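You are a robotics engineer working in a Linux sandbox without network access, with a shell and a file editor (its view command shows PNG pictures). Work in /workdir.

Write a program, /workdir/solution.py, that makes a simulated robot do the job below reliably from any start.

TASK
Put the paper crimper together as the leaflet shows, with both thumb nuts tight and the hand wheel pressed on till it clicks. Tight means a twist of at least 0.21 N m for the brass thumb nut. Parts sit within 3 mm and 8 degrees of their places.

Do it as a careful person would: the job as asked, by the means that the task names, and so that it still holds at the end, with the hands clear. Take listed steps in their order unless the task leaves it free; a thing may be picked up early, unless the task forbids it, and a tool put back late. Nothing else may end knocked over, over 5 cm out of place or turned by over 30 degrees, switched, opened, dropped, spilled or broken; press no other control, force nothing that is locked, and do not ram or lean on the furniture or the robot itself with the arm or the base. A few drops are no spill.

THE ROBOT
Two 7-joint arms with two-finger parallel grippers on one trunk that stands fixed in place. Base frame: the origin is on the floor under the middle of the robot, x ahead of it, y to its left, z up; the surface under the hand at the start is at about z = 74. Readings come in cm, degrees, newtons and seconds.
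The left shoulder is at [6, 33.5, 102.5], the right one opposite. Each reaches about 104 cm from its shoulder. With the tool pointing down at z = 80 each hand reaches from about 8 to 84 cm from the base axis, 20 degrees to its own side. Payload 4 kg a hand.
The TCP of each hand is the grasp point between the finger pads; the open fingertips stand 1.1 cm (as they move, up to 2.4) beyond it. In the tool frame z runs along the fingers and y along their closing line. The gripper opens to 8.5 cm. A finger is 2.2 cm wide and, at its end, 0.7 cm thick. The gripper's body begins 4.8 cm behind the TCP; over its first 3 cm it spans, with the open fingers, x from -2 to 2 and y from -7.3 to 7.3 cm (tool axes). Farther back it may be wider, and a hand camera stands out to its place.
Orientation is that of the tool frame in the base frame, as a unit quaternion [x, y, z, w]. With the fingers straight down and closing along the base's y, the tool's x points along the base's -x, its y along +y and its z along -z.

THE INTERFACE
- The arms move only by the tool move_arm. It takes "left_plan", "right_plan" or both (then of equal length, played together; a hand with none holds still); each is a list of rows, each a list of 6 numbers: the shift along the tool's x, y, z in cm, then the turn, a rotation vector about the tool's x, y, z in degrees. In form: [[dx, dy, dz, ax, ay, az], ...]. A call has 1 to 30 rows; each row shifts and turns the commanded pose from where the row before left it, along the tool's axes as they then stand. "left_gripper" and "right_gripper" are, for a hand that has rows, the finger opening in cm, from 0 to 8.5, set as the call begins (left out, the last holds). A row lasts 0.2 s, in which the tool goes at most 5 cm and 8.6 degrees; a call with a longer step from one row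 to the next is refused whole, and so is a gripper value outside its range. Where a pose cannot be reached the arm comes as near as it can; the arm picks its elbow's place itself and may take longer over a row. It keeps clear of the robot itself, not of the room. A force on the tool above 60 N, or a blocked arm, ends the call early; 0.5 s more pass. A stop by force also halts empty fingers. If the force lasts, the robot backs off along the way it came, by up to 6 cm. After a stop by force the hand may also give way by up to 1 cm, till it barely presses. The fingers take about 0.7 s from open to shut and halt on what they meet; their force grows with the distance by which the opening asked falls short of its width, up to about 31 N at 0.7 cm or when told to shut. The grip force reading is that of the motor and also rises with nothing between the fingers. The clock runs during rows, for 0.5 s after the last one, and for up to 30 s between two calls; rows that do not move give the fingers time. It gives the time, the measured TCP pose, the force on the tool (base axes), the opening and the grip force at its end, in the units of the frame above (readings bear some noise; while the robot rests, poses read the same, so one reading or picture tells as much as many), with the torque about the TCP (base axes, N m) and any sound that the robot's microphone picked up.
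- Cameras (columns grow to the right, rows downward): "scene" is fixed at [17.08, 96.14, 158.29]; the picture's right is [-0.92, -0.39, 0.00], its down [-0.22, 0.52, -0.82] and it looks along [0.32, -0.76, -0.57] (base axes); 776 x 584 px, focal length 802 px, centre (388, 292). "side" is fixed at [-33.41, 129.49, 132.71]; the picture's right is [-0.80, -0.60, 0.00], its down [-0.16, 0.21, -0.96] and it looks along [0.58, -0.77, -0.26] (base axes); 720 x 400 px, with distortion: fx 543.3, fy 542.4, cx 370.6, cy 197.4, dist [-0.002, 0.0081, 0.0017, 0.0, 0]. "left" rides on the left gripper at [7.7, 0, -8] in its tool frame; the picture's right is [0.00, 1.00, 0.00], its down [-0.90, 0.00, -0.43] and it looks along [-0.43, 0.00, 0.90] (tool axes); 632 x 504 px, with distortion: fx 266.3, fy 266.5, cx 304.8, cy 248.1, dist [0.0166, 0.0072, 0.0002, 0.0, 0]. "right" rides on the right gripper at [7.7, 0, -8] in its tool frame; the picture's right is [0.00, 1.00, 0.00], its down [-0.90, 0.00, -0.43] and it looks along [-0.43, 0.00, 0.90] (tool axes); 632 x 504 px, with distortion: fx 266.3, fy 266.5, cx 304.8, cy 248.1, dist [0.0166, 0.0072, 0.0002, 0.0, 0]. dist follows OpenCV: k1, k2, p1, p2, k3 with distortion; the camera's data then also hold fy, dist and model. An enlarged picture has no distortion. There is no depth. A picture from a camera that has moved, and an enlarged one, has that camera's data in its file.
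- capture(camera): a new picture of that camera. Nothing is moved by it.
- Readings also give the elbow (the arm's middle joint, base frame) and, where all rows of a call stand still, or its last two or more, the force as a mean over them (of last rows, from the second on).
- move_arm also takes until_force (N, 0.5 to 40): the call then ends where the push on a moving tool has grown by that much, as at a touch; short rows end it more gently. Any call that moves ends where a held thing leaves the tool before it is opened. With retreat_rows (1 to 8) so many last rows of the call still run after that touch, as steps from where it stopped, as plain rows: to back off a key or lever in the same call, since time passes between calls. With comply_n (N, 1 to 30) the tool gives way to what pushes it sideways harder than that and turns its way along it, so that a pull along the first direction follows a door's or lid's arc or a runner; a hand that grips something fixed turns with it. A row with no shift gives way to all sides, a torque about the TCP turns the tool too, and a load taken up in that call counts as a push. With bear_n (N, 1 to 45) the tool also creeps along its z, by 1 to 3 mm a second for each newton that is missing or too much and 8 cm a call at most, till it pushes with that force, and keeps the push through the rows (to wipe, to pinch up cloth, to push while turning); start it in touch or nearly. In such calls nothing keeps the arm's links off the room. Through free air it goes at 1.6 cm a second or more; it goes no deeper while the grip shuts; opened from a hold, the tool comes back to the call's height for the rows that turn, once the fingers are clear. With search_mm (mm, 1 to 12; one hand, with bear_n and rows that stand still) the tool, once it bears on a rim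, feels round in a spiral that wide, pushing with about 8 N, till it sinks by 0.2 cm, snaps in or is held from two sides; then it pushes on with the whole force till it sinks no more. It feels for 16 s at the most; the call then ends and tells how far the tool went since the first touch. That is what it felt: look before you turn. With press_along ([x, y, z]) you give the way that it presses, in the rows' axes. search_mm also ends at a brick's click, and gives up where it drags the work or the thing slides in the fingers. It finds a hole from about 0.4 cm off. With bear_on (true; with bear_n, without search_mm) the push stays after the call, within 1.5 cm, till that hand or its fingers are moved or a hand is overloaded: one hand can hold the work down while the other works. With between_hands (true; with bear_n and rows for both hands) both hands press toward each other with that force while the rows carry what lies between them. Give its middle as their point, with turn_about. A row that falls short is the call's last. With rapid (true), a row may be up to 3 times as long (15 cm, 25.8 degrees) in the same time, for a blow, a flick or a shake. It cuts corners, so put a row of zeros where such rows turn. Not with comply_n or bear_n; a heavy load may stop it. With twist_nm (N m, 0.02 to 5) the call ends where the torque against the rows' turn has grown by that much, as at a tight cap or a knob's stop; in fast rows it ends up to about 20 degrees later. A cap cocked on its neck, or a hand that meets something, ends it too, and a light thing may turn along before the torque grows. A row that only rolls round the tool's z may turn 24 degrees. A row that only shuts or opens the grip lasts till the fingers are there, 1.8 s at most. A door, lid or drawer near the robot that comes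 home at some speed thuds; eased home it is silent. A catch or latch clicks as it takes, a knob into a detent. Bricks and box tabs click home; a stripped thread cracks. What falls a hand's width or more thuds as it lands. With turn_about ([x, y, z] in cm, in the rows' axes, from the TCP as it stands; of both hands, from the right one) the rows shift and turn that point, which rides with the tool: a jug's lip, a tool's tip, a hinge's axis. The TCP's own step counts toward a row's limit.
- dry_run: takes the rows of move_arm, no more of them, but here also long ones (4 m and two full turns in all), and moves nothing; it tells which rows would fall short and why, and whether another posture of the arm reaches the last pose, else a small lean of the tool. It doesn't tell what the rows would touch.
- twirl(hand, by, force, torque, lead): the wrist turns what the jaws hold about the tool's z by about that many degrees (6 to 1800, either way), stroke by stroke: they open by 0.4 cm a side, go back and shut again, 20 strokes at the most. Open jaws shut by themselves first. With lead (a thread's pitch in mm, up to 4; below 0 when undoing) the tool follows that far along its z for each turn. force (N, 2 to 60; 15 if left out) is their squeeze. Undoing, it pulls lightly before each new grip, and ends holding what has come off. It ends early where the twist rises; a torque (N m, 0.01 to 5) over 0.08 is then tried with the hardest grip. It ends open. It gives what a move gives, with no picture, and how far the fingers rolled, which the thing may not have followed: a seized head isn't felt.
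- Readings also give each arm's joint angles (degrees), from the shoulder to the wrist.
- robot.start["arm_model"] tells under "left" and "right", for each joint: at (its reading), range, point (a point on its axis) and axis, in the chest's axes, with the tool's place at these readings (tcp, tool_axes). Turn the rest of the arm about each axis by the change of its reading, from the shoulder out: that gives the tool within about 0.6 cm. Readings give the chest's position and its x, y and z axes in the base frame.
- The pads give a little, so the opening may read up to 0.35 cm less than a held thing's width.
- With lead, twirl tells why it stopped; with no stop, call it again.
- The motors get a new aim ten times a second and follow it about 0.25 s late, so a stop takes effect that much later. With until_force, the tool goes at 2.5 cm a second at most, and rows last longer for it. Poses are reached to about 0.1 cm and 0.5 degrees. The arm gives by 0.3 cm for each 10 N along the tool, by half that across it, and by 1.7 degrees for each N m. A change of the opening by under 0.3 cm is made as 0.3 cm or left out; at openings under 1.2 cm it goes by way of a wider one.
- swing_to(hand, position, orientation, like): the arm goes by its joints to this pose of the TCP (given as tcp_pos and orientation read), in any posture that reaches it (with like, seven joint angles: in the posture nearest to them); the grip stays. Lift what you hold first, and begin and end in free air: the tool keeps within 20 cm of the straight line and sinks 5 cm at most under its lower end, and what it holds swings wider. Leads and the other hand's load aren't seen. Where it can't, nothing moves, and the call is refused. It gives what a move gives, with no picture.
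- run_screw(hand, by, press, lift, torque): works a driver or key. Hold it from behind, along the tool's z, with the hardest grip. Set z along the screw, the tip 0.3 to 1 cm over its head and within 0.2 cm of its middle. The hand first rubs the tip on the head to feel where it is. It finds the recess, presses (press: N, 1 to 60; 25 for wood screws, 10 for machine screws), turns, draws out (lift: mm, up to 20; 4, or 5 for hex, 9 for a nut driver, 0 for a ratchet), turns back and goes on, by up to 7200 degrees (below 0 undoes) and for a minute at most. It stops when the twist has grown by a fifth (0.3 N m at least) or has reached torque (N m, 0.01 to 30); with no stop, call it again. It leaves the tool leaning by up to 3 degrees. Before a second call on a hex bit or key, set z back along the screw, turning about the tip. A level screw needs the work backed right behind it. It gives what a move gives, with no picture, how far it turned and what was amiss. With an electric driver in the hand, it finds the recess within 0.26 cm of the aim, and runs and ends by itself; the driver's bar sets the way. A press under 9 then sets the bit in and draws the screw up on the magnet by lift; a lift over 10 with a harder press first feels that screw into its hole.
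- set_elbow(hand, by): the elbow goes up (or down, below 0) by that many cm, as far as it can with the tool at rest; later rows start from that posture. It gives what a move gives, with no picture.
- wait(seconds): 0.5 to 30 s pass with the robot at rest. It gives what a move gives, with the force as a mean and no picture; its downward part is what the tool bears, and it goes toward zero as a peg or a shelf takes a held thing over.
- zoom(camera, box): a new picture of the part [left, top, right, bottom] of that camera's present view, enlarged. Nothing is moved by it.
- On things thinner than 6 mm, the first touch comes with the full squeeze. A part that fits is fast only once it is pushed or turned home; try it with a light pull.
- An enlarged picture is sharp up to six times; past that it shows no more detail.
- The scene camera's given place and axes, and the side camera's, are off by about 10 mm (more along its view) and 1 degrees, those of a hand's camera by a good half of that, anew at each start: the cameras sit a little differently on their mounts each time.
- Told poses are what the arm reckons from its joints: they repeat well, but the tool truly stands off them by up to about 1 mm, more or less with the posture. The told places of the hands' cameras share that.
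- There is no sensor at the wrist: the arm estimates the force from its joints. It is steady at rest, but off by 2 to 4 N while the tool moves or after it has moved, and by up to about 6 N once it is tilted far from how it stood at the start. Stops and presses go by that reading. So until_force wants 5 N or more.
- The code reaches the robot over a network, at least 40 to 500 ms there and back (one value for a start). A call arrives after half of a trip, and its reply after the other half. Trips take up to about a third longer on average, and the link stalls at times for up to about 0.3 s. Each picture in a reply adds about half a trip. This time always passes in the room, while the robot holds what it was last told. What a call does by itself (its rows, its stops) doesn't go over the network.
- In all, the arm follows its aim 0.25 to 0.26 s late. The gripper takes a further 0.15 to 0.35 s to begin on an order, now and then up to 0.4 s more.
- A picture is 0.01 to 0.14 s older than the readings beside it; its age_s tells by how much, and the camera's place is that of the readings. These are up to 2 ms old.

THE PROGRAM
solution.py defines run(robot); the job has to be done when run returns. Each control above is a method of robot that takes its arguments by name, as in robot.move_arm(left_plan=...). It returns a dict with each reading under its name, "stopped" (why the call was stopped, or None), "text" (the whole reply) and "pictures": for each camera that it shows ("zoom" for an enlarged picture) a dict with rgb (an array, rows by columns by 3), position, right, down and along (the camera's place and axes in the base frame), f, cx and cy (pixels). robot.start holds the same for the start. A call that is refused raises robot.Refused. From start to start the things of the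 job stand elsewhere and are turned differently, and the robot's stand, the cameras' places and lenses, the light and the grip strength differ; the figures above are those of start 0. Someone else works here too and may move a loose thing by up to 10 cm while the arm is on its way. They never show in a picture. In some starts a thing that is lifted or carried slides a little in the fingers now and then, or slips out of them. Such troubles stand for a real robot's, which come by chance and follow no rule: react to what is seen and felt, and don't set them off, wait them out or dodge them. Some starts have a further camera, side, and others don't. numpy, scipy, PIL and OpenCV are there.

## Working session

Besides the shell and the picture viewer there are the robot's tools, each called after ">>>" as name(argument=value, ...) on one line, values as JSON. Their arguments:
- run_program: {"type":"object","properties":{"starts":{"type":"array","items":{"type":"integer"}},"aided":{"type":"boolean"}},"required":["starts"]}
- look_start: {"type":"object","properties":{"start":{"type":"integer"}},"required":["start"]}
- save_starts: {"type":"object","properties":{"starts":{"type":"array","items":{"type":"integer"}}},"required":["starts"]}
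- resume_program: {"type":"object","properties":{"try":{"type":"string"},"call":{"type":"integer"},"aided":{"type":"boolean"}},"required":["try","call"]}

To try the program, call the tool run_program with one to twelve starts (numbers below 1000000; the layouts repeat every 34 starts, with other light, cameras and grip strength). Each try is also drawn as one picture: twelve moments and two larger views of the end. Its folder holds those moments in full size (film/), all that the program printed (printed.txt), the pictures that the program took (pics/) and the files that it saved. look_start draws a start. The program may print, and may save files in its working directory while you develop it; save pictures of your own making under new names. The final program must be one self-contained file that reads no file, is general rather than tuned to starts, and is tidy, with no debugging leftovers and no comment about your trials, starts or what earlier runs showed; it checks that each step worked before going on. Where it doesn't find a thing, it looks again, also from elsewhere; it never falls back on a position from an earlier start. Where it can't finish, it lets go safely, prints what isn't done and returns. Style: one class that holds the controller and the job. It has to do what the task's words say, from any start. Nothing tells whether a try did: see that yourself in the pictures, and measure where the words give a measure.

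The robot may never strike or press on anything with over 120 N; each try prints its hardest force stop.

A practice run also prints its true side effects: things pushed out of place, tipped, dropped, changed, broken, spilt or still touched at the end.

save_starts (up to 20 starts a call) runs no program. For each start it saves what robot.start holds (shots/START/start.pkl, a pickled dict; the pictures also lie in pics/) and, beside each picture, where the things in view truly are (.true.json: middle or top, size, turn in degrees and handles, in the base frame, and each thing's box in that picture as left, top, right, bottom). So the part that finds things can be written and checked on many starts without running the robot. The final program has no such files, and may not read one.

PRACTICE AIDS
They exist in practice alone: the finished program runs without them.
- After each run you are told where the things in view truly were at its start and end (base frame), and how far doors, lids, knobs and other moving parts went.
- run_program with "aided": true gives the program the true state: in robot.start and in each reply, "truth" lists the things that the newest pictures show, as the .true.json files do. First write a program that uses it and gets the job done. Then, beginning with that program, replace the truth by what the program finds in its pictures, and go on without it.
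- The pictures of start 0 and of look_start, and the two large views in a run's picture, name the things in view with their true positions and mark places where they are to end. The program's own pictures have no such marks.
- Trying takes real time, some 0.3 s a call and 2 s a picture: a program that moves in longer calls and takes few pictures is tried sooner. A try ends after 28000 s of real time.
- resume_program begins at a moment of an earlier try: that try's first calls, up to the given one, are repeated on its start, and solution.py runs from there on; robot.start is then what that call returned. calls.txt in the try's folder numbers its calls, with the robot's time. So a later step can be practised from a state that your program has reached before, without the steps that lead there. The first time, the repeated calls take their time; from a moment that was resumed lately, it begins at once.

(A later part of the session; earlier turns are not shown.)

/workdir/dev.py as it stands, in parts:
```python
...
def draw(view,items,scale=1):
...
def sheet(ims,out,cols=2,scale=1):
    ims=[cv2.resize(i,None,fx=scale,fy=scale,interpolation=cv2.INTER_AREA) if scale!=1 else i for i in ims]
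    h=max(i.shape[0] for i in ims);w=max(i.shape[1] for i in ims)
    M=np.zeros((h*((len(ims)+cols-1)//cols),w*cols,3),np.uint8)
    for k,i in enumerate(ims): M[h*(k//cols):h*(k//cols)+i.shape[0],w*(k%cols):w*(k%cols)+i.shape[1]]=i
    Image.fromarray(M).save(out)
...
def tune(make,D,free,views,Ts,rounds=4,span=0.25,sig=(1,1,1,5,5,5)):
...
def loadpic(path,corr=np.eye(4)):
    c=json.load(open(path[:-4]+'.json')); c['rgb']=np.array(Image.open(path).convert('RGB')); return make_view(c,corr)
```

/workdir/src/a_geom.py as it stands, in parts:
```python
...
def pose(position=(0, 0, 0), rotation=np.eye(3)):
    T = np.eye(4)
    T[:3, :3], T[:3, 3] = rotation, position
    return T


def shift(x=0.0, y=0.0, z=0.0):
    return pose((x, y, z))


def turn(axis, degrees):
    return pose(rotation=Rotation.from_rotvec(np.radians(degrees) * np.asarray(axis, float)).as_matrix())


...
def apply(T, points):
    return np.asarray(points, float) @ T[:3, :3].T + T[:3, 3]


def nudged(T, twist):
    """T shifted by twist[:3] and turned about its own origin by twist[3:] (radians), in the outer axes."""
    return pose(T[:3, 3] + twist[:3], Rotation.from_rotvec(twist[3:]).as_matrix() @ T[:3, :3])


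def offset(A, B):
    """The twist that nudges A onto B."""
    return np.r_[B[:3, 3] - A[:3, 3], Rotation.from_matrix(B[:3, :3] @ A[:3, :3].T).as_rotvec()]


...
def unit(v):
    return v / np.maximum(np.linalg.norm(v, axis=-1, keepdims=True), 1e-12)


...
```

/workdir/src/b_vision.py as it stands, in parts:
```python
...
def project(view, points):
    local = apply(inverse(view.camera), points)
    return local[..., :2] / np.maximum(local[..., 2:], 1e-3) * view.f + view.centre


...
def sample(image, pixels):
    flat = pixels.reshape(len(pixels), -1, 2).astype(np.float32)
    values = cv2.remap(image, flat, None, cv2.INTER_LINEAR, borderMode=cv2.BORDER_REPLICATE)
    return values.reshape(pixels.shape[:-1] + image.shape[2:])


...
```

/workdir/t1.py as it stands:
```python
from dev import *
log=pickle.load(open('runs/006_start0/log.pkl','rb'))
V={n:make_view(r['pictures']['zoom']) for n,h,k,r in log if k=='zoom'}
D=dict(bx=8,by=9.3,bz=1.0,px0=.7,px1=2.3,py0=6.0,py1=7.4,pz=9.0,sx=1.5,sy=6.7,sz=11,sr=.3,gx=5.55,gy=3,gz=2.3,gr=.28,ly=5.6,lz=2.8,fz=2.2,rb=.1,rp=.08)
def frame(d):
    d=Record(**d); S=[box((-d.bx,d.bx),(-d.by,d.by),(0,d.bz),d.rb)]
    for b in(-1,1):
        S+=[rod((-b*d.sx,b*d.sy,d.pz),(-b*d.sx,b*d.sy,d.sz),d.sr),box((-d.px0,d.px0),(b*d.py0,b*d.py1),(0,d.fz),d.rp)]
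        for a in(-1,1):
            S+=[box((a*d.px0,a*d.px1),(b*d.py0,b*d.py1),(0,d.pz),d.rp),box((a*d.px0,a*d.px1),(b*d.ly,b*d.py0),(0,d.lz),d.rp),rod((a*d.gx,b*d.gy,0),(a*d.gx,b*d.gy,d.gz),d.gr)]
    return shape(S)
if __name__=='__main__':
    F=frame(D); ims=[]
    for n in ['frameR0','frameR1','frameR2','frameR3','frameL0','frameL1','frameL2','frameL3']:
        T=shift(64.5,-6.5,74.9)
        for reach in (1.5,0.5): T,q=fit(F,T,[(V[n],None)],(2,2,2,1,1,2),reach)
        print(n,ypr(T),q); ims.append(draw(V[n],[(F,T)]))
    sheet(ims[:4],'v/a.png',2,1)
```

View /workdir/v/a.png

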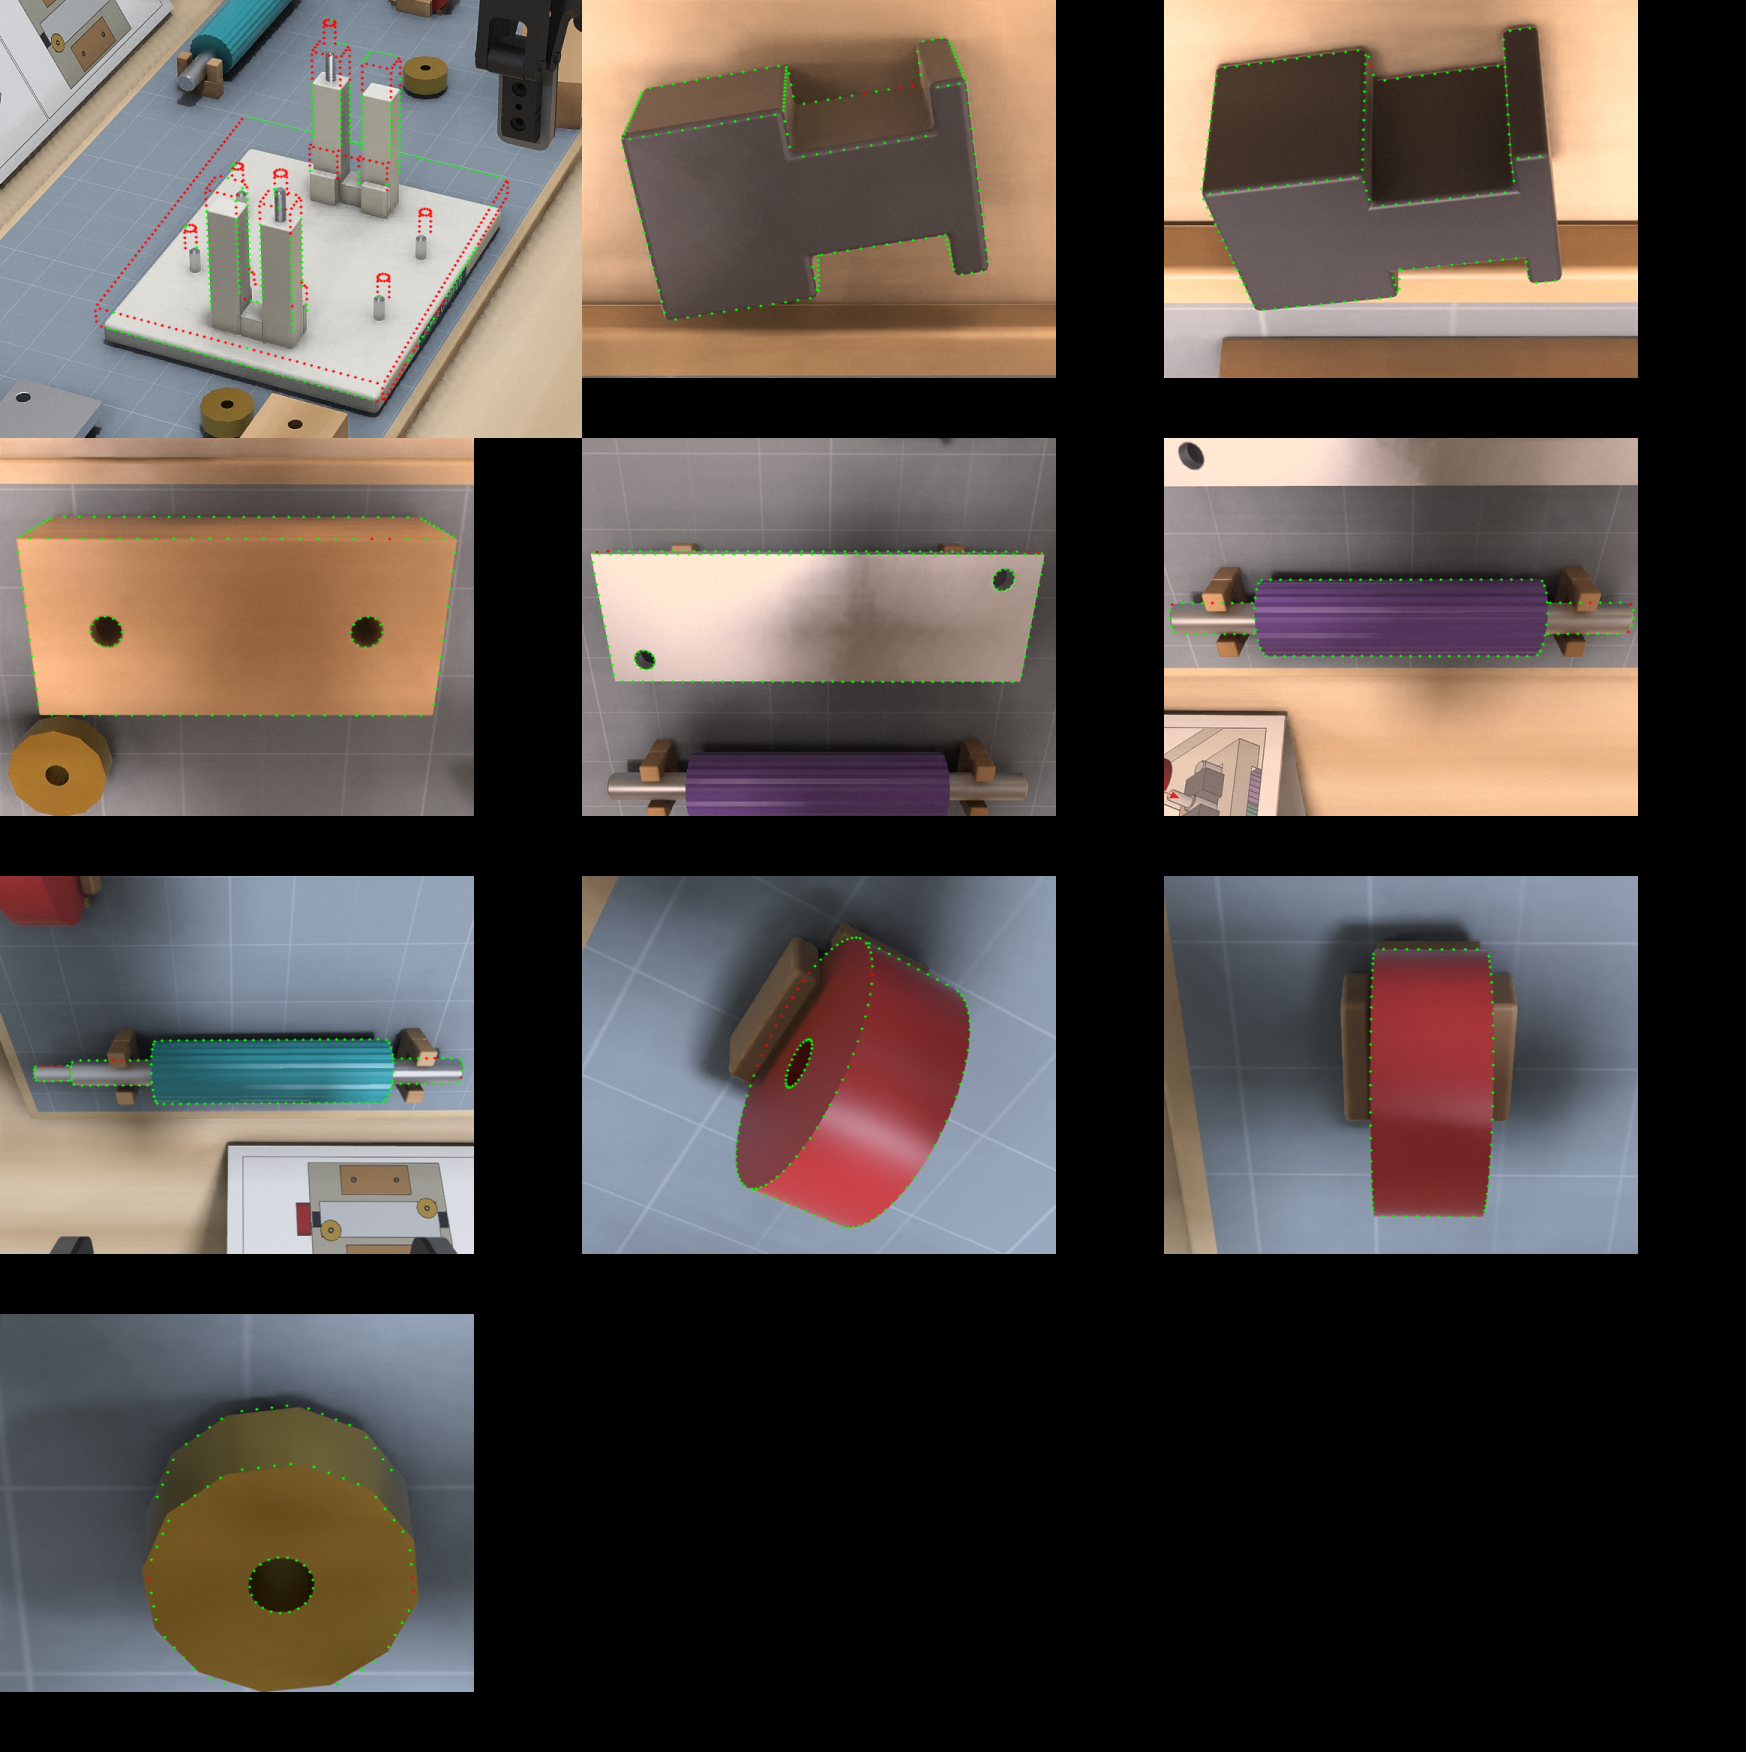

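```bash
cd /workdir; cat > t4.py <<'E'
from t1 import *
D.update({'bx': 8, 'by': 9.3, 'bz': 1.2, 'px0': 0.64, 'px1': 2.4, 'py0': 6.0, 'py1': 7.4, 'pz': 9.07, 'sx': 1.52, 'sy': 6.7, 'sz': 10.9, 'sr': 0.3, 'gx': 5.5, 'gy': 3.0, 'gz': 2.58, 'gr': 0.3, 'ly': 5.5, 'lz': 3.27, 'fz': 2.7, 'rb': 0.1, 'rp': 0.08})
vs=loadpic('runs/002_start0/pics/006_zoom.png'); F=frame(D)
T=shift(61.933+.33,-1.097-.8,76.386-1.9)
for reach in (1.,0.5): T,q=fit(F,T,[(vs,None)],(3,3,3,1,1,2),reach)
Ts=[T]
F=tune(frame,D,['bz','pz','lz','fz','gz','sz','rb','rp','px0','px1'],[vs],Ts,3,.2)
sheet([draw(vs,[(F,Ts[0])],1.5)],'v/a.png',1)
log=pickle.load(open('runs/007_start0/log.pkl','rb')); st=log[0][1]
def fk(m,q):
    T=np.eye(4); P=[];A=[]
    for p,a,d in zip(m['point'],m['axis'],np.array(q)-m['at']):
        p=np.array(p)+[0,0,102.49]; a=unit(np.array(a)); P.append(apply(T,p));A.append(T[:3,:3]@a)
        T=T@pose(p)@turn(a,d)@pose(-p)
    T=T@pose(np.array(m['tcp'])+[0,0,102.49],Rotation.from_matrix(np.array(m['tool_axes']).T).as_matrix())
    P=np.array(P);A=np.array(A)
    return T,np.r_[np.cross(A,T[:3,3]-P).T,A.T],P
def track(m,q,goal,n=20):
    q=np.array(q,float); T0=fk(m,q)[0]; tw=offset(T0,goal)
    for i in range(1,n+1):
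        G=nudged(T0,tw*i/n)
        for _ in range(2):
            T,J,_=fk(m,q); q+=np.degrees(np.linalg.pinv(J)@offset(T,G))
    return q
q={h:st[h+'_joint angles'] for h in('left','right')}
for e in log:
    if e[0]=='go':
        _,h,p,R,r=e; m=st['arm_model'][h]
        G=pose(r[h+'_tcp_pos'],Rotation.from_quat(r[h+'_orientation']).as_matrix())
        pr=track(m,q[h],G); q[h]=r[h+'_joint angles']
        T,J,P=fk(m,q[h])
        print(h,np.round(pr-q[h],1),'fk err',np.round(offset(T,G)[:3],2),np.round(np.linalg.norm(P[5]-P[1]),2),q[h][3])
for h in('left','right'):
    m=st['arm_model'][h]
    for j4 in (2,10,20,30):
        T,J,P=fk(m,[0,0,0,j4,0,0,0]); print(h,j4,np.linalg.norm(P[5]-P[1]))
    T,J,P=fk(m,np.zeros(7)); print(P,J[3:].T,T)
E
python3 t4.py
```

```text
0 {'bx': 8, 'by': 9.3, 'bz': 1.2, 'px0': 0.64, 'px1': 2.4, 'py0': 6.0, 'py1': 7.4, 'pz': 9.07, 'sx': 1.52, 'sy': 6.7, 'sz': 10.9, 'sr': 0.3, 'gx': 5.5, 'gy': 3.0, 'gz': 2.647, 'gr': 0.3, 'ly': 5.5, 'lz': 3.27, 'fz': 2.767, 'rb': 0.07, 'rp': 0.13}
1 {'bx': 8, 'by': 9.3, 'bz': 1.2, 'px0': 0.64, 'px1': 2.38, 'py0': 6.0, 'py1': 7.4, 'pz': 9.09, 'sx': 1.52, 'sy': 6.7, 'sz': 10.9, 'sr': 0.3, 'gx': 5.5, 'gy': 3.0, 'gz': 2.627, 'gr': 0.3, 'ly': 5.5, 'lz': 3.29, 'fz': 2.767, 'rb': 0.052, 'rp': 0.112}
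2 {'bx': 8, 'by': 9.3, 'bz': 1.2, 'px0': 0.64, 'px1': 2.38, 'py0': 6.0, 'py1': 7.4, 'pz': 9.09, 'sx': 1.52, 'sy': 6.7, 'sz': 10.912, 'sr': 0.3, 'gx': 5.5, 'gy': 3.0, 'gz': 2.639, 'gr': 0.3, 'ly': 5.5, 'lz': 3.302, 'fz': 2.755, 'rb': 0.045, 'rp': 0.094}
[63.282 -4.    72.225  0.93   0.467  0.173] 0.91
left [ 0.1  0.   0.2 -0.1 -0.2  0.   0.1] fk err [ 0.02 -0.02 -0.01] 56.28 80.6
right [-0.2  0.4 -0.6 -0.1  0.5  0.4 -0.4] fk err [ 0.04  0.03 -0.  ] 50.62 93.5
right [ 0.2 -0.   0.3 -0.  -0.2  0.1  0.1] fk err [-0.04 -0.03 -0.03] 53.1 88.1
right [-0.8  0.2 -1.3 -0.1  0.5  0.1 -0.5] fk err [-0.    0.06 -0.03] 53.18 88.2
right [ 0.3  0.   0.5 -0.1 -0.3 -0.   0.2] fk err [ 0.05  0.05 -0.01] 52.99 88.9
right [ 0.7 -0.2  1.1  0.  -0.6  0.5  0.5] fk err [ 0.01 -0.01 -0.  ] 45.52 104.7
left [ 0.  -0.   0.1 -0.  -0.   0.   0. ] fk err [ 0.02  0.04 -0.  ] 56.2 80.8
left [ 0.   0.1 -0.  -0.1 -0.1  0.1  0. ] fk err [ 0.   -0.02  0.  ] 56.4 80.3
left [ 0.1 -0.1 -0.   0.1  0.  -0.1 -0. ] fk err [-0.04 -0.06  0.02] 56.07 81.1
left [ 0.4 -0.   0.5  0.  -0.3 -0.1  0.2] fk err [-0.04 -0.06 -0.03] 56.16 81.2
left [-0.1 -0.1  0.   0.2 -0.1 -0.1 -0. ] fk err [-0.02  0.06 -0.02] 55.99 81.6
left [-0.   0.  -0.   0.1  0.1 -0.1  0. ] fk err [ 0.02  0.03 -0.03] 56.28 80.9
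left [ 0.   0.   0.1 -0.   0.1  0.  -0. ] fk err [ 0.03  0.05 -0.02] 56.2 81.1
right [-1.2 -0.  -1.4 -0.   0.3 -0.  -0.3] fk err [ 0.   -0.06  0.03] 48.49 98.8
right [ 0.8 -0.1  1.1 -0.  -0.4 -0.   0.3] fk err [ 0.02  0.03 -0.  ] 48.47 98.6
right [ 0.5 -0.1  0.7 -0.  -0.3 -0.   0.3] fk err [ 0.    0.05 -0.01] 48.64 98.0
right [-0.2  0.2 -0.6 -0.   0.4  0.2 -0.2] fk err [-0.07  0.08 -0.02] 62.15 64.9
left [ 0.3 -0.1  0.5  0.  -0.4 -0.   0.4] fk err [ 0.01 -0.02  0.03] 52.51 89.8
left [-0.4  0.1 -0.9 -0.   0.8  0.  -0.5] fk err [ 0.   -0.06 -0.05] 64.55 57.7
left [ 0.1 -0.   0.4  0.1 -0.3 -0.1  0.2] fk err [ 0.03  0.05 -0.03] 67.04 48.9
left [-0.  -0.1  0.1  0.1 -0.2 -0.1 -0. ] fk err [0.01 0.02 0.02] 66.57 50.6
left [ 0.6  0.   0.7 -0.  -0.3  0.1  0.3] fk err [-0.   -0.    0.03] 47.88 100.3
left [-0.8 -0.2 -1.2  0.   0.8 -0.2 -0.8] fk err [-0.04  0.02 -0.06] 47.57 101.3
left [ 0.3  0.   0.9  0.1 -0.7  0.   0.3] fk err [-0.01 -0.02  0.01] 69.81 37.4
left 2 73.50651620319347
left 10 73.24364130452012
left 20 72.42427941515781
left 30 71.06602914172319
[[  6.     33.     89.65 ]
 [  6.004  33.54  102.49 ]
 [  5.999  34.173 123.526]
 [  5.995  33.535 144.561]
 [  5.993  32.9   165.414]
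 [  5.987  32.883 176.005]
 [  5.991  32.864 192.755]] [[ 0.  0. -1.]
 [ 0.  1.  0.]
 [-0.  0.  1.]
 [-0.  1.  0.]
 [-0. -0.  1.]
 [ 0.  1.  0.]
 [-0.  0.  1.]] [[ -1.     -0.     -0.      5.991]
 [  0.     -1.      0.     32.868]
 [ -0.      0.      1.    206.955]
 [  0.      0.      0.      1.   ]]
right 2 73.50108024136068
right 10 73.23883484495823
right 20 72.42030789447847
right 30 71.0629402095781
[[  6.    -33.     89.65 ]
 [  5.999 -33.534 102.49 ]
 [  6.002 -34.178 123.527]
 [  6.007 -33.534 144.563]
 [  6.003 -32.9   165.405]
 [  6.005 -32.887 175.999]
 [  6.004 -32.873 192.739]] [[ 0.  0.  1.]
 [-0.  1.  0.]
 [-0. -0. -1.]
 [-0.  1. -0.]
 [ 0.  0. -1.]
 [-0.  1.  0.]
 [ 0.  0. -1.]] [[ -1.      0.     -0.      5.996]
 [ -0.     -1.     -0.    -32.879]
 [ -0.     -0.      1.    206.949]
 [  0.      0.      0.      1.   ]]
```

View /workdir/v/a.png

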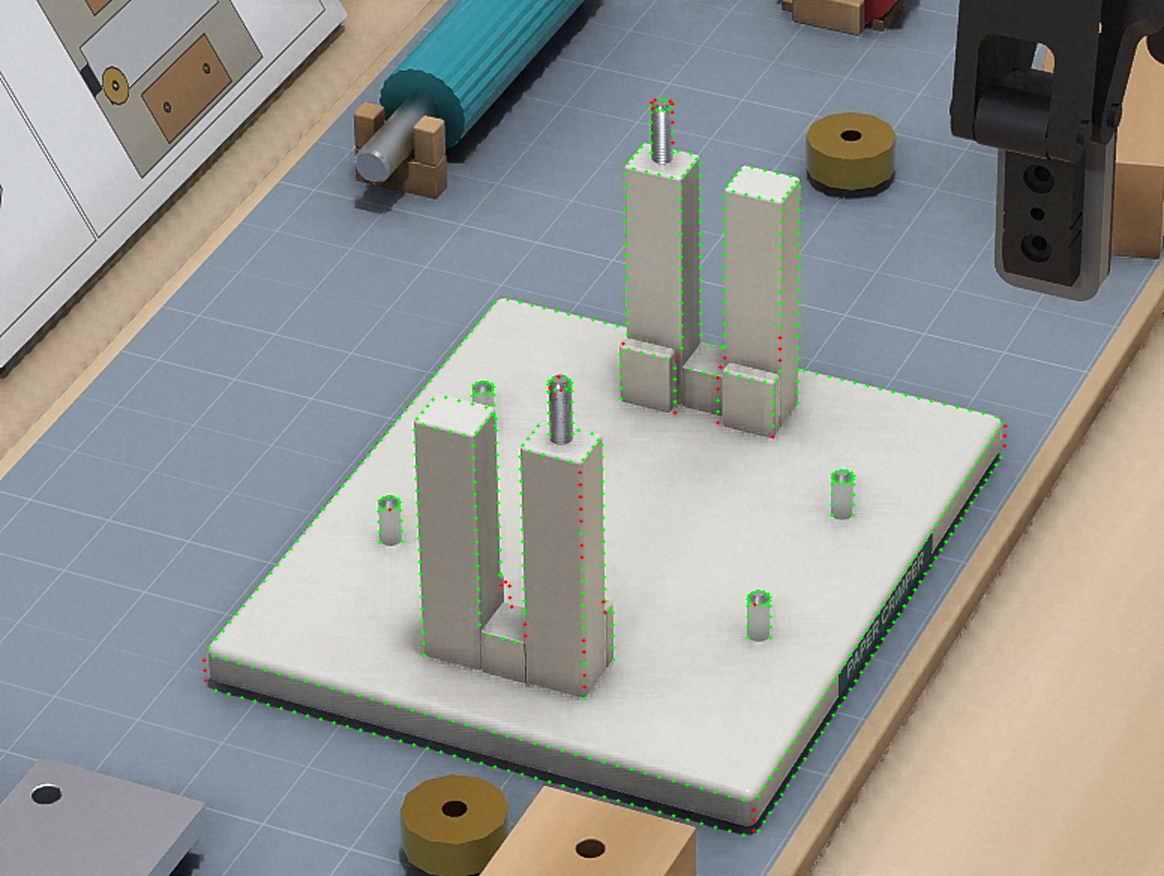

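```bash
cd /workdir; cat > t5.py <<'E'
from dev import *
import collections
S=collections.defaultdict(list)
def feat(c):
    c=np.log(np.maximum(c,1)+4.); return np.stack([c[...,0]-c[...,1],c[...,2]-c[...,1],c[...,1]],-1)
for s in range(20):
  for h in('left','right'):
    v=loadpic(f'shots/{s}/pics/000_{h}.png'); th=json.load(open(f'shots/{s}/pics/000_{h}.true.json'))['things']
    F=feat(cv2.blur(v.rgb,(3,3)).astype(np.float32))
    g=np.array([[x,y,74] for x in range(30,44) for y in range(-50,50,2)]); p=project(v,g); p=p[((p>0)&(p<[631,300])).all(1)]
    if len(p)<100: continue
    tb=sample(F,p); t=np.median(tb,0); S['table'].extend(tb[::20]-t); S['_abs'].append(t)
    for o in th:
        b=o['box']; c=np.array([(b[0]+b[2])/2,(b[1]+b[3])/2])
        if c[1]>295 or b[0]<2 or b[2]>629: continue
        n=o['name']; C=np.array(o['centre'])
        if 'board' in n: continue
        if 'nut' in n: c=c+[(b[2]-b[0])*.25,0]
        if 'frame' in n:
            c=project(v,C+[-5.5,0,-4.5]); S['mat'].append(sample(F,project(v,np.array([C+[-3,-13,-5.5],C+[-3,13,-5.5],C+[11,0,-5.5]]))).max(0)*0+np.median(sample(F,project(v,np.array([C+[dx,dy,-5.5] for dx in range(-6,2) for dy in(-25,-20,-13,13,20,25)]))),0)-t)
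        S[n].append(sample(F,c[None])[0]-t)
for k,a in S.items():
    a=np.array(a); print(f'{k:26s}',len(a),'med',np.median(a,0),'p5',np.percentile(a,5,axis=0),'p95',np.percentile(a,95,axis=0))
E
python3 t5.py
```

```text
Traceback (most recent call last):
  File "/workdir/t5.py", line 14, in <module>
    b=o['box']; c=np.array([(b[0]+b[2])/2,(b[1]+b[3])/2])
      ~^^^^^^^
KeyError: 'box'
```

```bash
cd /workdir && ls && cat src/a_geom.py && cat src/b_vision.py && cat dev.py
```

```text
dev.py
lib0.py
mont.py
pics
runs
shots
solution.py
src
start0
t1.py
t2.py
t3.py
t4.py
t5.py
v
from types import SimpleNamespace as Record

import cv2
import numpy as np
from scipy.spatial.transform import Rotation

EX, EY, EZ = np.eye(3)


# ---------------------------------------------------------------- poses (4 x 4, cm)

def pose(position=(0, 0, 0), rotation=np.eye(3)):
    T = np.eye(4)
    T[:3, :3], T[:3, 3] = rotation, position
    return T


def shift(x=0.0, y=0.0, z=0.0):
    return pose((x, y, z))


def turn(axis, degrees):
    return pose(rotation=Rotation.from_rotvec(np.radians(degrees) * np.asarray(axis, float)).as_matrix())


def inverse(T):
    return pose(-T[:3, :3].T @ T[:3, 3], T[:3, :3].T)


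def apply(T, points):
    return np.asarray(points, float) @ T[:3, :3].T + T[:3, 3]


def nudged(T, twist):
    """T shifted by twist[:3] and turned about its own origin by twist[3:] (radians), in the outer axes."""
    return pose(T[:3, 3] + twist[:3], Rotation.from_rotvec(twist[3:]).as_matrix() @ T[:3, :3])


def offset(A, B):
    """The twist that nudges A onto B."""
    return np.r_[B[:3, 3] - A[:3, 3], Rotation.from_matrix(B[:3, :3] @ A[:3, :3].T).as_rotvec()]


def gap(A, B):
    """Distance (cm) and angle (degrees) between two poses."""
    twist = offset(A, B)
    return np.linalg.norm(twist[:3]), np.degrees(np.linalg.norm(twist[3:]))


def unit(v):
    return v / np.maximum(np.linalg.norm(v, axis=-1, keepdims=True), 1e-12)


def dot(a, b):
    return (a * b).sum(-1)


# ---------------------------------------------------------------- shapes

def box(xs, ys, zs, rounding=0.0):
    low, high = np.sort(np.array([xs, ys, zs], float), axis=1).T
    return Record(kind="box", low=low, high=high, rounding=rounding,
                  planes=np.r_[np.c_[np.eye(3), -high], np.c_[-np.eye(3), low]])


def rod(start, end, radius, sides=0):
    """A cylinder, or a prism with that many sides and its corners at the radius."""
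    start, end = np.array(start, float), np.array(end, float)
    axis = unit(end - start)
    u = unit(np.cross(axis, EZ if abs(axis[2]) < 0.9 else EY))
    v = np.cross(axis, u)
    n = sides or 12
    angles = np.arange(n) * 2 * np.pi / n
    normals = np.outer(np.cos(angles), u) + np.outer(np.sin(angles), v)
    planes = np.r_[np.c_[normals, -normals @ start - radius * np.cos(np.pi / n)],
                   [[*axis, -axis @ end], [*-axis, axis @ start]]]
    return Record(kind="rod", start=start, end=end, axis=axis, u=u, v=v, radius=radius, sides=sides,
                  normals=normals, planes=planes)


def hull(planes):
    """Convex bodies, each given by its planes, packed for distance and sight tests."""
    return Record(planes=np.concatenate(planes), starts=np.cumsum([0] + [len(p) for p in planes[:-1]]))


def placed(shape, T, margin=0.0):
    """The planes of a shape's solids at a pose, grown by a margin."""
    back = inverse(T)
    return [solid.planes @ back - [0, 0, 0, margin] for solid in shape.solids]


def distance(bodies, points):
    """How far each point is outside the nearest body; below zero inside it."""
    heights = points @ bodies.planes[:, :3].T + bodies.planes[:, 3]
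    return np.maximum.reduceat(heights, bodies.starts, axis=-1).min(-1)


def hidden(bodies, points, eye):
    """Whether a body lies between each point and the eye."""
    a = points @ bodies.planes[:, :3].T + bodies.planes[:, 3]
    b = bodies.planes[:, :3] @ eye + bodies.planes[:, 3]
    t = a / np.where(np.abs(a - b) < 1e-9, 1e-9, a - b)
    enter = np.maximum.reduceat(np.where(a > 0, np.where(b > 0, 2, t), 0), bodies.starts, axis=1)
    leave = np.minimum.reduceat(np.where((a <= 0) & (b > 0), t, 1), bodies.starts, axis=1)
    return (enter < leave).any(1)


def line_marks(start, end, a, b, rounding, step):
    """Marks along an edge between two faces: rows of place, tangent, both face normals and rounding."""
    length = np.linalg.norm(end - start)
    n = max(1, round(length / step))
    points = start + np.outer((np.arange(n) + 0.75) / (n + 0.5), end - start)
    return np.c_[points, np.tile(np.r_[(end - start) / length, a, b, rounding], (n, 1))]


def ring_marks(centre, normal, radius, step, hole=False):
    """Marks round the rim of a disc or of a hole."""
    ring = rod(centre, np.add(centre, normal), radius)
    n = max(12, round(2 * np.pi * radius / step))
    angles = np.arange(n) * 2 * np.pi / n
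    out = np.outer(np.cos(angles), ring.u) + np.outer(np.sin(angles), ring.v)
    face = np.tile(ring.axis, (n, 1))
    return np.c_[centre + radius * out, np.cross(face, out), face, face if hole else out, np.zeros(n)]


def solid_marks(solid, step):
    if solid.kind == "box":
        for k in range(3):
            i, j = (k + 1) % 3, (k + 2) % 3
            for si, sj in ((-1, -1), (-1, 1), (1, -1), (1, 1)):
                a, b = si * np.eye(3)[i], sj * np.eye(3)[j]
                start = np.where(a + b > 0, solid.high, solid.low)
                end = np.where(np.eye(3)[k] > 0, solid.high, start)
                yield line_marks(start, end, a, b, solid.rounding, step)
        return
    for centre, normal in ((solid.start, -solid.axis), (solid.end, solid.axis)):
        if not solid.sides:
            yield ring_marks(centre, normal, solid.radius, step)
            continue
        for side in solid.normals:
            middle = centre + side * solid.radius * np.cos(np.pi / solid.sides)
            half = np.cross(normal, side) * solid.radius * np.sin(np.pi / solid.sides)
            yield line_marks(middle - half, middle + half, normal, side, 0, step)
    for a, b in zip(solid.normals[:solid.sides], np.roll(solid.normals, 1, axis=0)):
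        corner = unit(a + b) * solid.radius
        yield line_marks(solid.start + corner, solid.end + corner, a, b, 0, step)


def shape(solids, holes=(), step=0.4):
    """A rigid thing: convex solids, with marks on the edges where its surface folds outward."""
    bodies = hull([solid.planes for solid in solids])
    marks = np.concatenate([m for solid in solids for m in solid_marks(solid, step)])
    P, A, B = marks[:, :3], marks[:, 6:9], marks[:, 9:12]
    marks = marks[(distance(bodies, P + 0.02 * A - 0.05 * B) > 0) & (distance(bodies, P + 0.02 * B - 0.05 * A) > 0)]
    corners = marks[:, :3]
    marks = np.concatenate([marks] + [ring_marks(np.array(c, float), n, r, step / 2, True) for c, n, r in holes])
    core = hull([solid.planes + [0, 0, 0, 0.03 + 0.3 * getattr(solid, "rounding", 0)] for solid in solids])
    return Record(solids=solids, marks=marks, corners=corners, core=core, step=step, bodies=bodies)


# ---------------------------------------------------------------- fitting shapes to pictures

def project(view, points):
    local = apply(inverse(view.camera), points)
    return local[..., :2] / np.maximum(local[..., 2:], 1e-3) * view.f + view.centre


def cast(view, pixels, height):
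    """Where the rays through pixels meet the level plane at that height."""
    rays = np.c_[(np.atleast_2d(pixels) - view.centre) / view.f, np.ones(len(np.atleast_2d(pixels)))]
    rays = rays @ view.camera[:3, :3].T
    return view.camera[:3, 3] + rays * ((height - view.camera[2, 3]) / np.minimum(rays[:, 2:], -1e-3))


def sample(image, pixels):
    flat = pixels.reshape(len(pixels), -1, 2).astype(np.float32)
    values = cv2.remap(image, flat, None, cv2.INTER_LINEAR, borderMode=cv2.BORDER_REPLICATE)
    return values.reshape(pixels.shape[:-1] + image.shape[2:])


def outline(form, T, view, blockers=None):
    """The points of a shape's edges that a view shows, with their outward directions in the picture."""
    eye = apply(inverse(T), view.camera[:3, 3])
    P, tangent, A, B, rounding = np.split(form.marks, [3, 6, 9, 12], axis=1)
    ray = unit(eye - P)
    facing = np.c_[dot(A, ray), dot(B, ray)]
    rim = facing.min(1) < 0
    across = unit(np.cross(tangent, ray))
    across *= np.sign(dot(across, A + B))[:, None]
    P = P + rounding * (np.where(rim[:, None], across, unit(A + B)) - A - B)
    sharp = (dot(A, B) < 0.5) | (dot(A, B) > 0.999)
    keep = (facing.max(1) > 0.02) & (rim | sharp & (facing.min(1) > 0.06))
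    rows = [np.c_[P, tangent, across, rim][keep]]
    for solid in form.solids:
        if solid.kind == "rod" and not solid.sides:
            toward = eye - solid.start - solid.axis * ((eye - solid.start) @ solid.axis)
            c = min(solid.radius / np.linalg.norm(toward), 1.0)
            line = line_marks(solid.start, solid.end, EZ, EZ, 0, form.step)[:, :6]
            for side in (-1, 1):
                out = c * unit(toward) + side * np.sqrt(1 - c * c) * np.cross(solid.axis, unit(toward))
                rows.append(np.c_[line[:, :3] + solid.radius * out, line[:, 3:], np.tile([*out, 1], (len(line), 1))])
    rows = np.concatenate(rows)
    rows = rows[~hidden(form.core, rows[:, :3], eye)]
    points = apply(T, rows[:, :3])
    pixels = project(view, points)
    along = project(view, apply(T, rows[:, :3] + 0.01 * rows[:, 3:6])) - pixels
    outward = project(view, apply(T, rows[:, :3] + 0.01 * rows[:, 6:9])) - pixels
    normals = unit(along[:, ::-1] * [1, -1])
    normals *= np.where(dot(normals, outward) < 0, -1, 1)[:, None]
    depth = (points - view.camera[:3, 3]) @ view.camera[:3, 2]
    keep = ((pixels > 4) & (pixels < np.array(view.rgb.shape[1::-1]) - 5)).all(1) & (depth > 2)
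    keep &= np.linalg.norm(along, axis=1) * depth / view.f > 0.0025
    if blockers is not None and keep.any():
        keep[keep] = ~hidden(blockers, points[keep], view.camera[:3, 3])
    return Record(points=points[keep], pixels=pixels[keep], normals=normals[keep], rim=rows[keep, 9] > 0,
                  scale=view.f / depth[keep])


def match_edges(view, seen, reach):
    """For each outline point, how far along its normal (px) the likeliest edge lies, and how clear that is."""
    span = np.maximum(reach * seen.scale, 2.5)
    stride = max(1.0, span.max() / 16)
    steps = np.arange(-np.ceil(span.max() / stride) - 2, np.ceil(span.max() / stride) + 3) * stride
    sideways = seen.normals[:, ::-1] * [1, -1] * np.clip(0.05 * seen.scale, 0.8, 3)[:, None]
    grid = (seen.pixels[:, None, None] + steps[None, :, None, None] * seen.normals[:, None, None]
            + np.arange(-2, 3)[None, None, :, None] * sideways[:, None, None])
    profile = sample(view.smooth, grid).mean(2)
    slope = np.linalg.norm(profile[:, 2:] - profile[:, :-2], axis=2)
    left, middle, right = slope[:, :-2], slope[:, 1:-1], slope[:, 2:]
    place = steps[2:-2] + stride * 0.5 * (right - left) / np.maximum(2 * middle - left - right, 1e-6)
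    clarity = np.where((middle >= left) & (middle > right), middle / (middle + 0.05), 0)
    merit = clarity ** 2 * np.exp(-0.5 * (place / (0.7 * span[:, None])) ** 2)
    best = (np.arange(len(merit)), merit.argmax(1))
    return np.where(merit[best] > 0, place[best], 0), np.where(merit[best] > 0, clarity[best], 0), span


def edge_equations(form, T, view, blockers, reach):
    """Weighted equations (cm) that pull a shape's outline onto a picture's edges, or None if it isn't in sight."""
    seen = outline(form, T, view, blockers)
    if len(seen.points) < 6:
        return None
    miss, clarity, span = match_edges(view, seen, reach)
    local = apply(inverse(view.camera), seen.points)
    pull = np.c_[seen.normals, -dot(seen.normals, local[:, :2]) / local[:, 2]] @ view.camera[:3, :3].T
    weight = clarity * np.where(seen.rim, 1, 0.7) / np.sqrt(1 + (miss / (0.35 * span)) ** 2)
    weight /= np.maximum(0.03, 0.25 * span / seen.scale)
    close = np.abs(miss) < np.maximum(1.2, 0.05 * seen.scale)
    return Record(points=seen.points, pull=pull * weight[:, None], miss=miss / seen.scale * weight,
                  agree=close * np.minimum(1, clarity / 0.5), rim=seen.rim)


def about(equations, centre):
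    """How the equations answer to a twist of the shape about a point."""
    return np.c_[equations.pull, np.cross(equations.points - centre, equations.pull)]


def stiffness(sigmas):
    """Weights of a prior, from its spreads along three axes (cm) and about them (degrees)."""
    return np.diag(1 / (np.array(sigmas, float) * np.repeat([1, np.pi / 180], 3)) ** 2)


def fit(form, T, sights, sigmas=(1, 1, 1, 15, 15, 15), reach=0.5, axes=np.eye(3)):
    """Refine a pose on the edges in the sights (view and blockers). Gives it with the share of edges that agree."""
    spin = np.kron(np.eye(2), axes)
    prior, guess, agree = spin @ stiffness(sigmas) @ spin.T, T, []
    for width in np.r_[np.geomspace(reach, min(reach, 0.08), 7), 0.06, 0.06]:
        H, g, agree = prior.copy(), prior @ offset(T, guess), []
        for view, blockers in sights:
            equations = edge_equations(form, T, view, blockers, width)
            if equations is not None:
                J = about(equations, T[:3, 3])
                H, g = H + J.T @ J, g + J.T @ equations.miss
                agree.append(equations.agree)
        if not agree:
            return T, 0.0
        T = nudged(T, np.linalg.solve(H + stiffness([width] * 3 + [40 * width] * 3), g))
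    return T, float(np.concatenate(agree).mean())


def make_view(picture, correction=np.eye(4)):
    axes = Rotation.from_matrix(np.array([picture["right"], picture["down"], picture["along"]]).T).as_matrix()
    told = pose(picture["position"], axes)
    rgb = np.asarray(picture["rgb"])
    return Record(told=told, camera=told @ correction, f=picture["f"], centre=np.array([picture["cx"], picture["cy"]]) - 0.5,
                  rgb=rgb, smooth=cv2.GaussianBlur(np.sqrt(rgb.astype(np.float32) / 255), (0, 0), 0.8))
import sys,pickle,glob,json,os
import numpy as np
np.set_printoptions(precision=3,suppress=True,linewidth=200)
from PIL import Image
for _f in sorted(glob.glob('/workdir/src/*.py')): exec(compile(open(_f).read(),_f,'exec'))
def draw(view,items,scale=1):
    im=cv2.resize(view.rgb,None,fx=scale,fy=scale,interpolation=cv2.INTER_CUBIC) if scale!=1 else view.rgb.copy()
    for it in items:
        s=outline(it[0],it[1],view,it[2] if len(it)>2 else None)
        if len(s.points)<1: continue
        miss,cl,_=match_edges(view,s,0.06)
        ok=(np.abs(miss)<np.maximum(1.2,0.05*s.scale))&(cl>.25)
        for p,o in zip(s.pixels,ok): cv2.circle(im,tuple(np.round(((p+.5)*scale-.5)*16).astype(int)),20,(0,255,0) if o else (255,0,0),-1,cv2.LINE_AA,4)
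    return im
def sheet(ims,out,cols=2,scale=1):
    ims=[cv2.resize(i,None,fx=scale,fy=scale,interpolation=cv2.INTER_AREA) if scale!=1 else i for i in ims]
    h=max(i.shape[0] for i in ims);w=max(i.shape[1] for i in ims)
    M=np.zeros((h*((len(ims)+cols-1)//cols),w*cols,3),np.uint8)
    for k,i in enumerate(ims): M[h*(k//cols):h*(k//cols)+i.shape[0],w*(k%cols):w*(k%cols)+i.shape[1]]=i
    Image.fromarray(M).save(out)
def ypr(T): return np.r_[T[:3,3],Rotation.from_matrix(T[:3,:3]).as_euler('xyz',degrees=True)]
def escore(form,T,view,bl=None):
    s=outline(form,T,view,bl)
    if len(s.points)<3: return np.zeros(0)
    g=np.linalg.norm(sample(view.smooth,s.pixels+s.normals)-sample(view.smooth,s.pixels-s.normals),axis=1)
    return np.sqrt(g)
def tune(make,D,free,views,Ts,rounds=4,span=0.25,sig=(1,1,1,5,5,5)):
    for it in range(rounds):
        F=make(D)
        for i,v in enumerate(views): Ts[i],q=fit(F,Ts[i],[(v,None)],sig,0.3 if it<2 else .15)
        for k in free:
            xs=D[k]+np.linspace(-1,1,13)*span*(0.3 if k[0]=='r' else 1)
            sc=[]
            for x in xs:
                F=make({**D,k:x}); sc.append(np.concatenate([escore(F,T,v) for v,T in zip(views,Ts)]).mean())
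            sc=np.convolve(np.pad(sc,1,'edge'),[.25,.5,.25],'valid'); D[k]=round(float(xs[np.argmax(sc)]),3)
        span*=0.6
        print(it,D,flush=True)
    F=make(D)
    for i,v in enumerate(views):
        Ts[i],q=fit(F,Ts[i],[(v,None)],sig,.15); print(ypr(Ts[i]),round(q,2))
    return F
def loadpic(path,corr=np.eye(4)):
    c=json.load(open(path[:-4]+'.json')); c['rgb']=np.array(Image.open(path).convert('RGB')); return make_view(c,corr)
```

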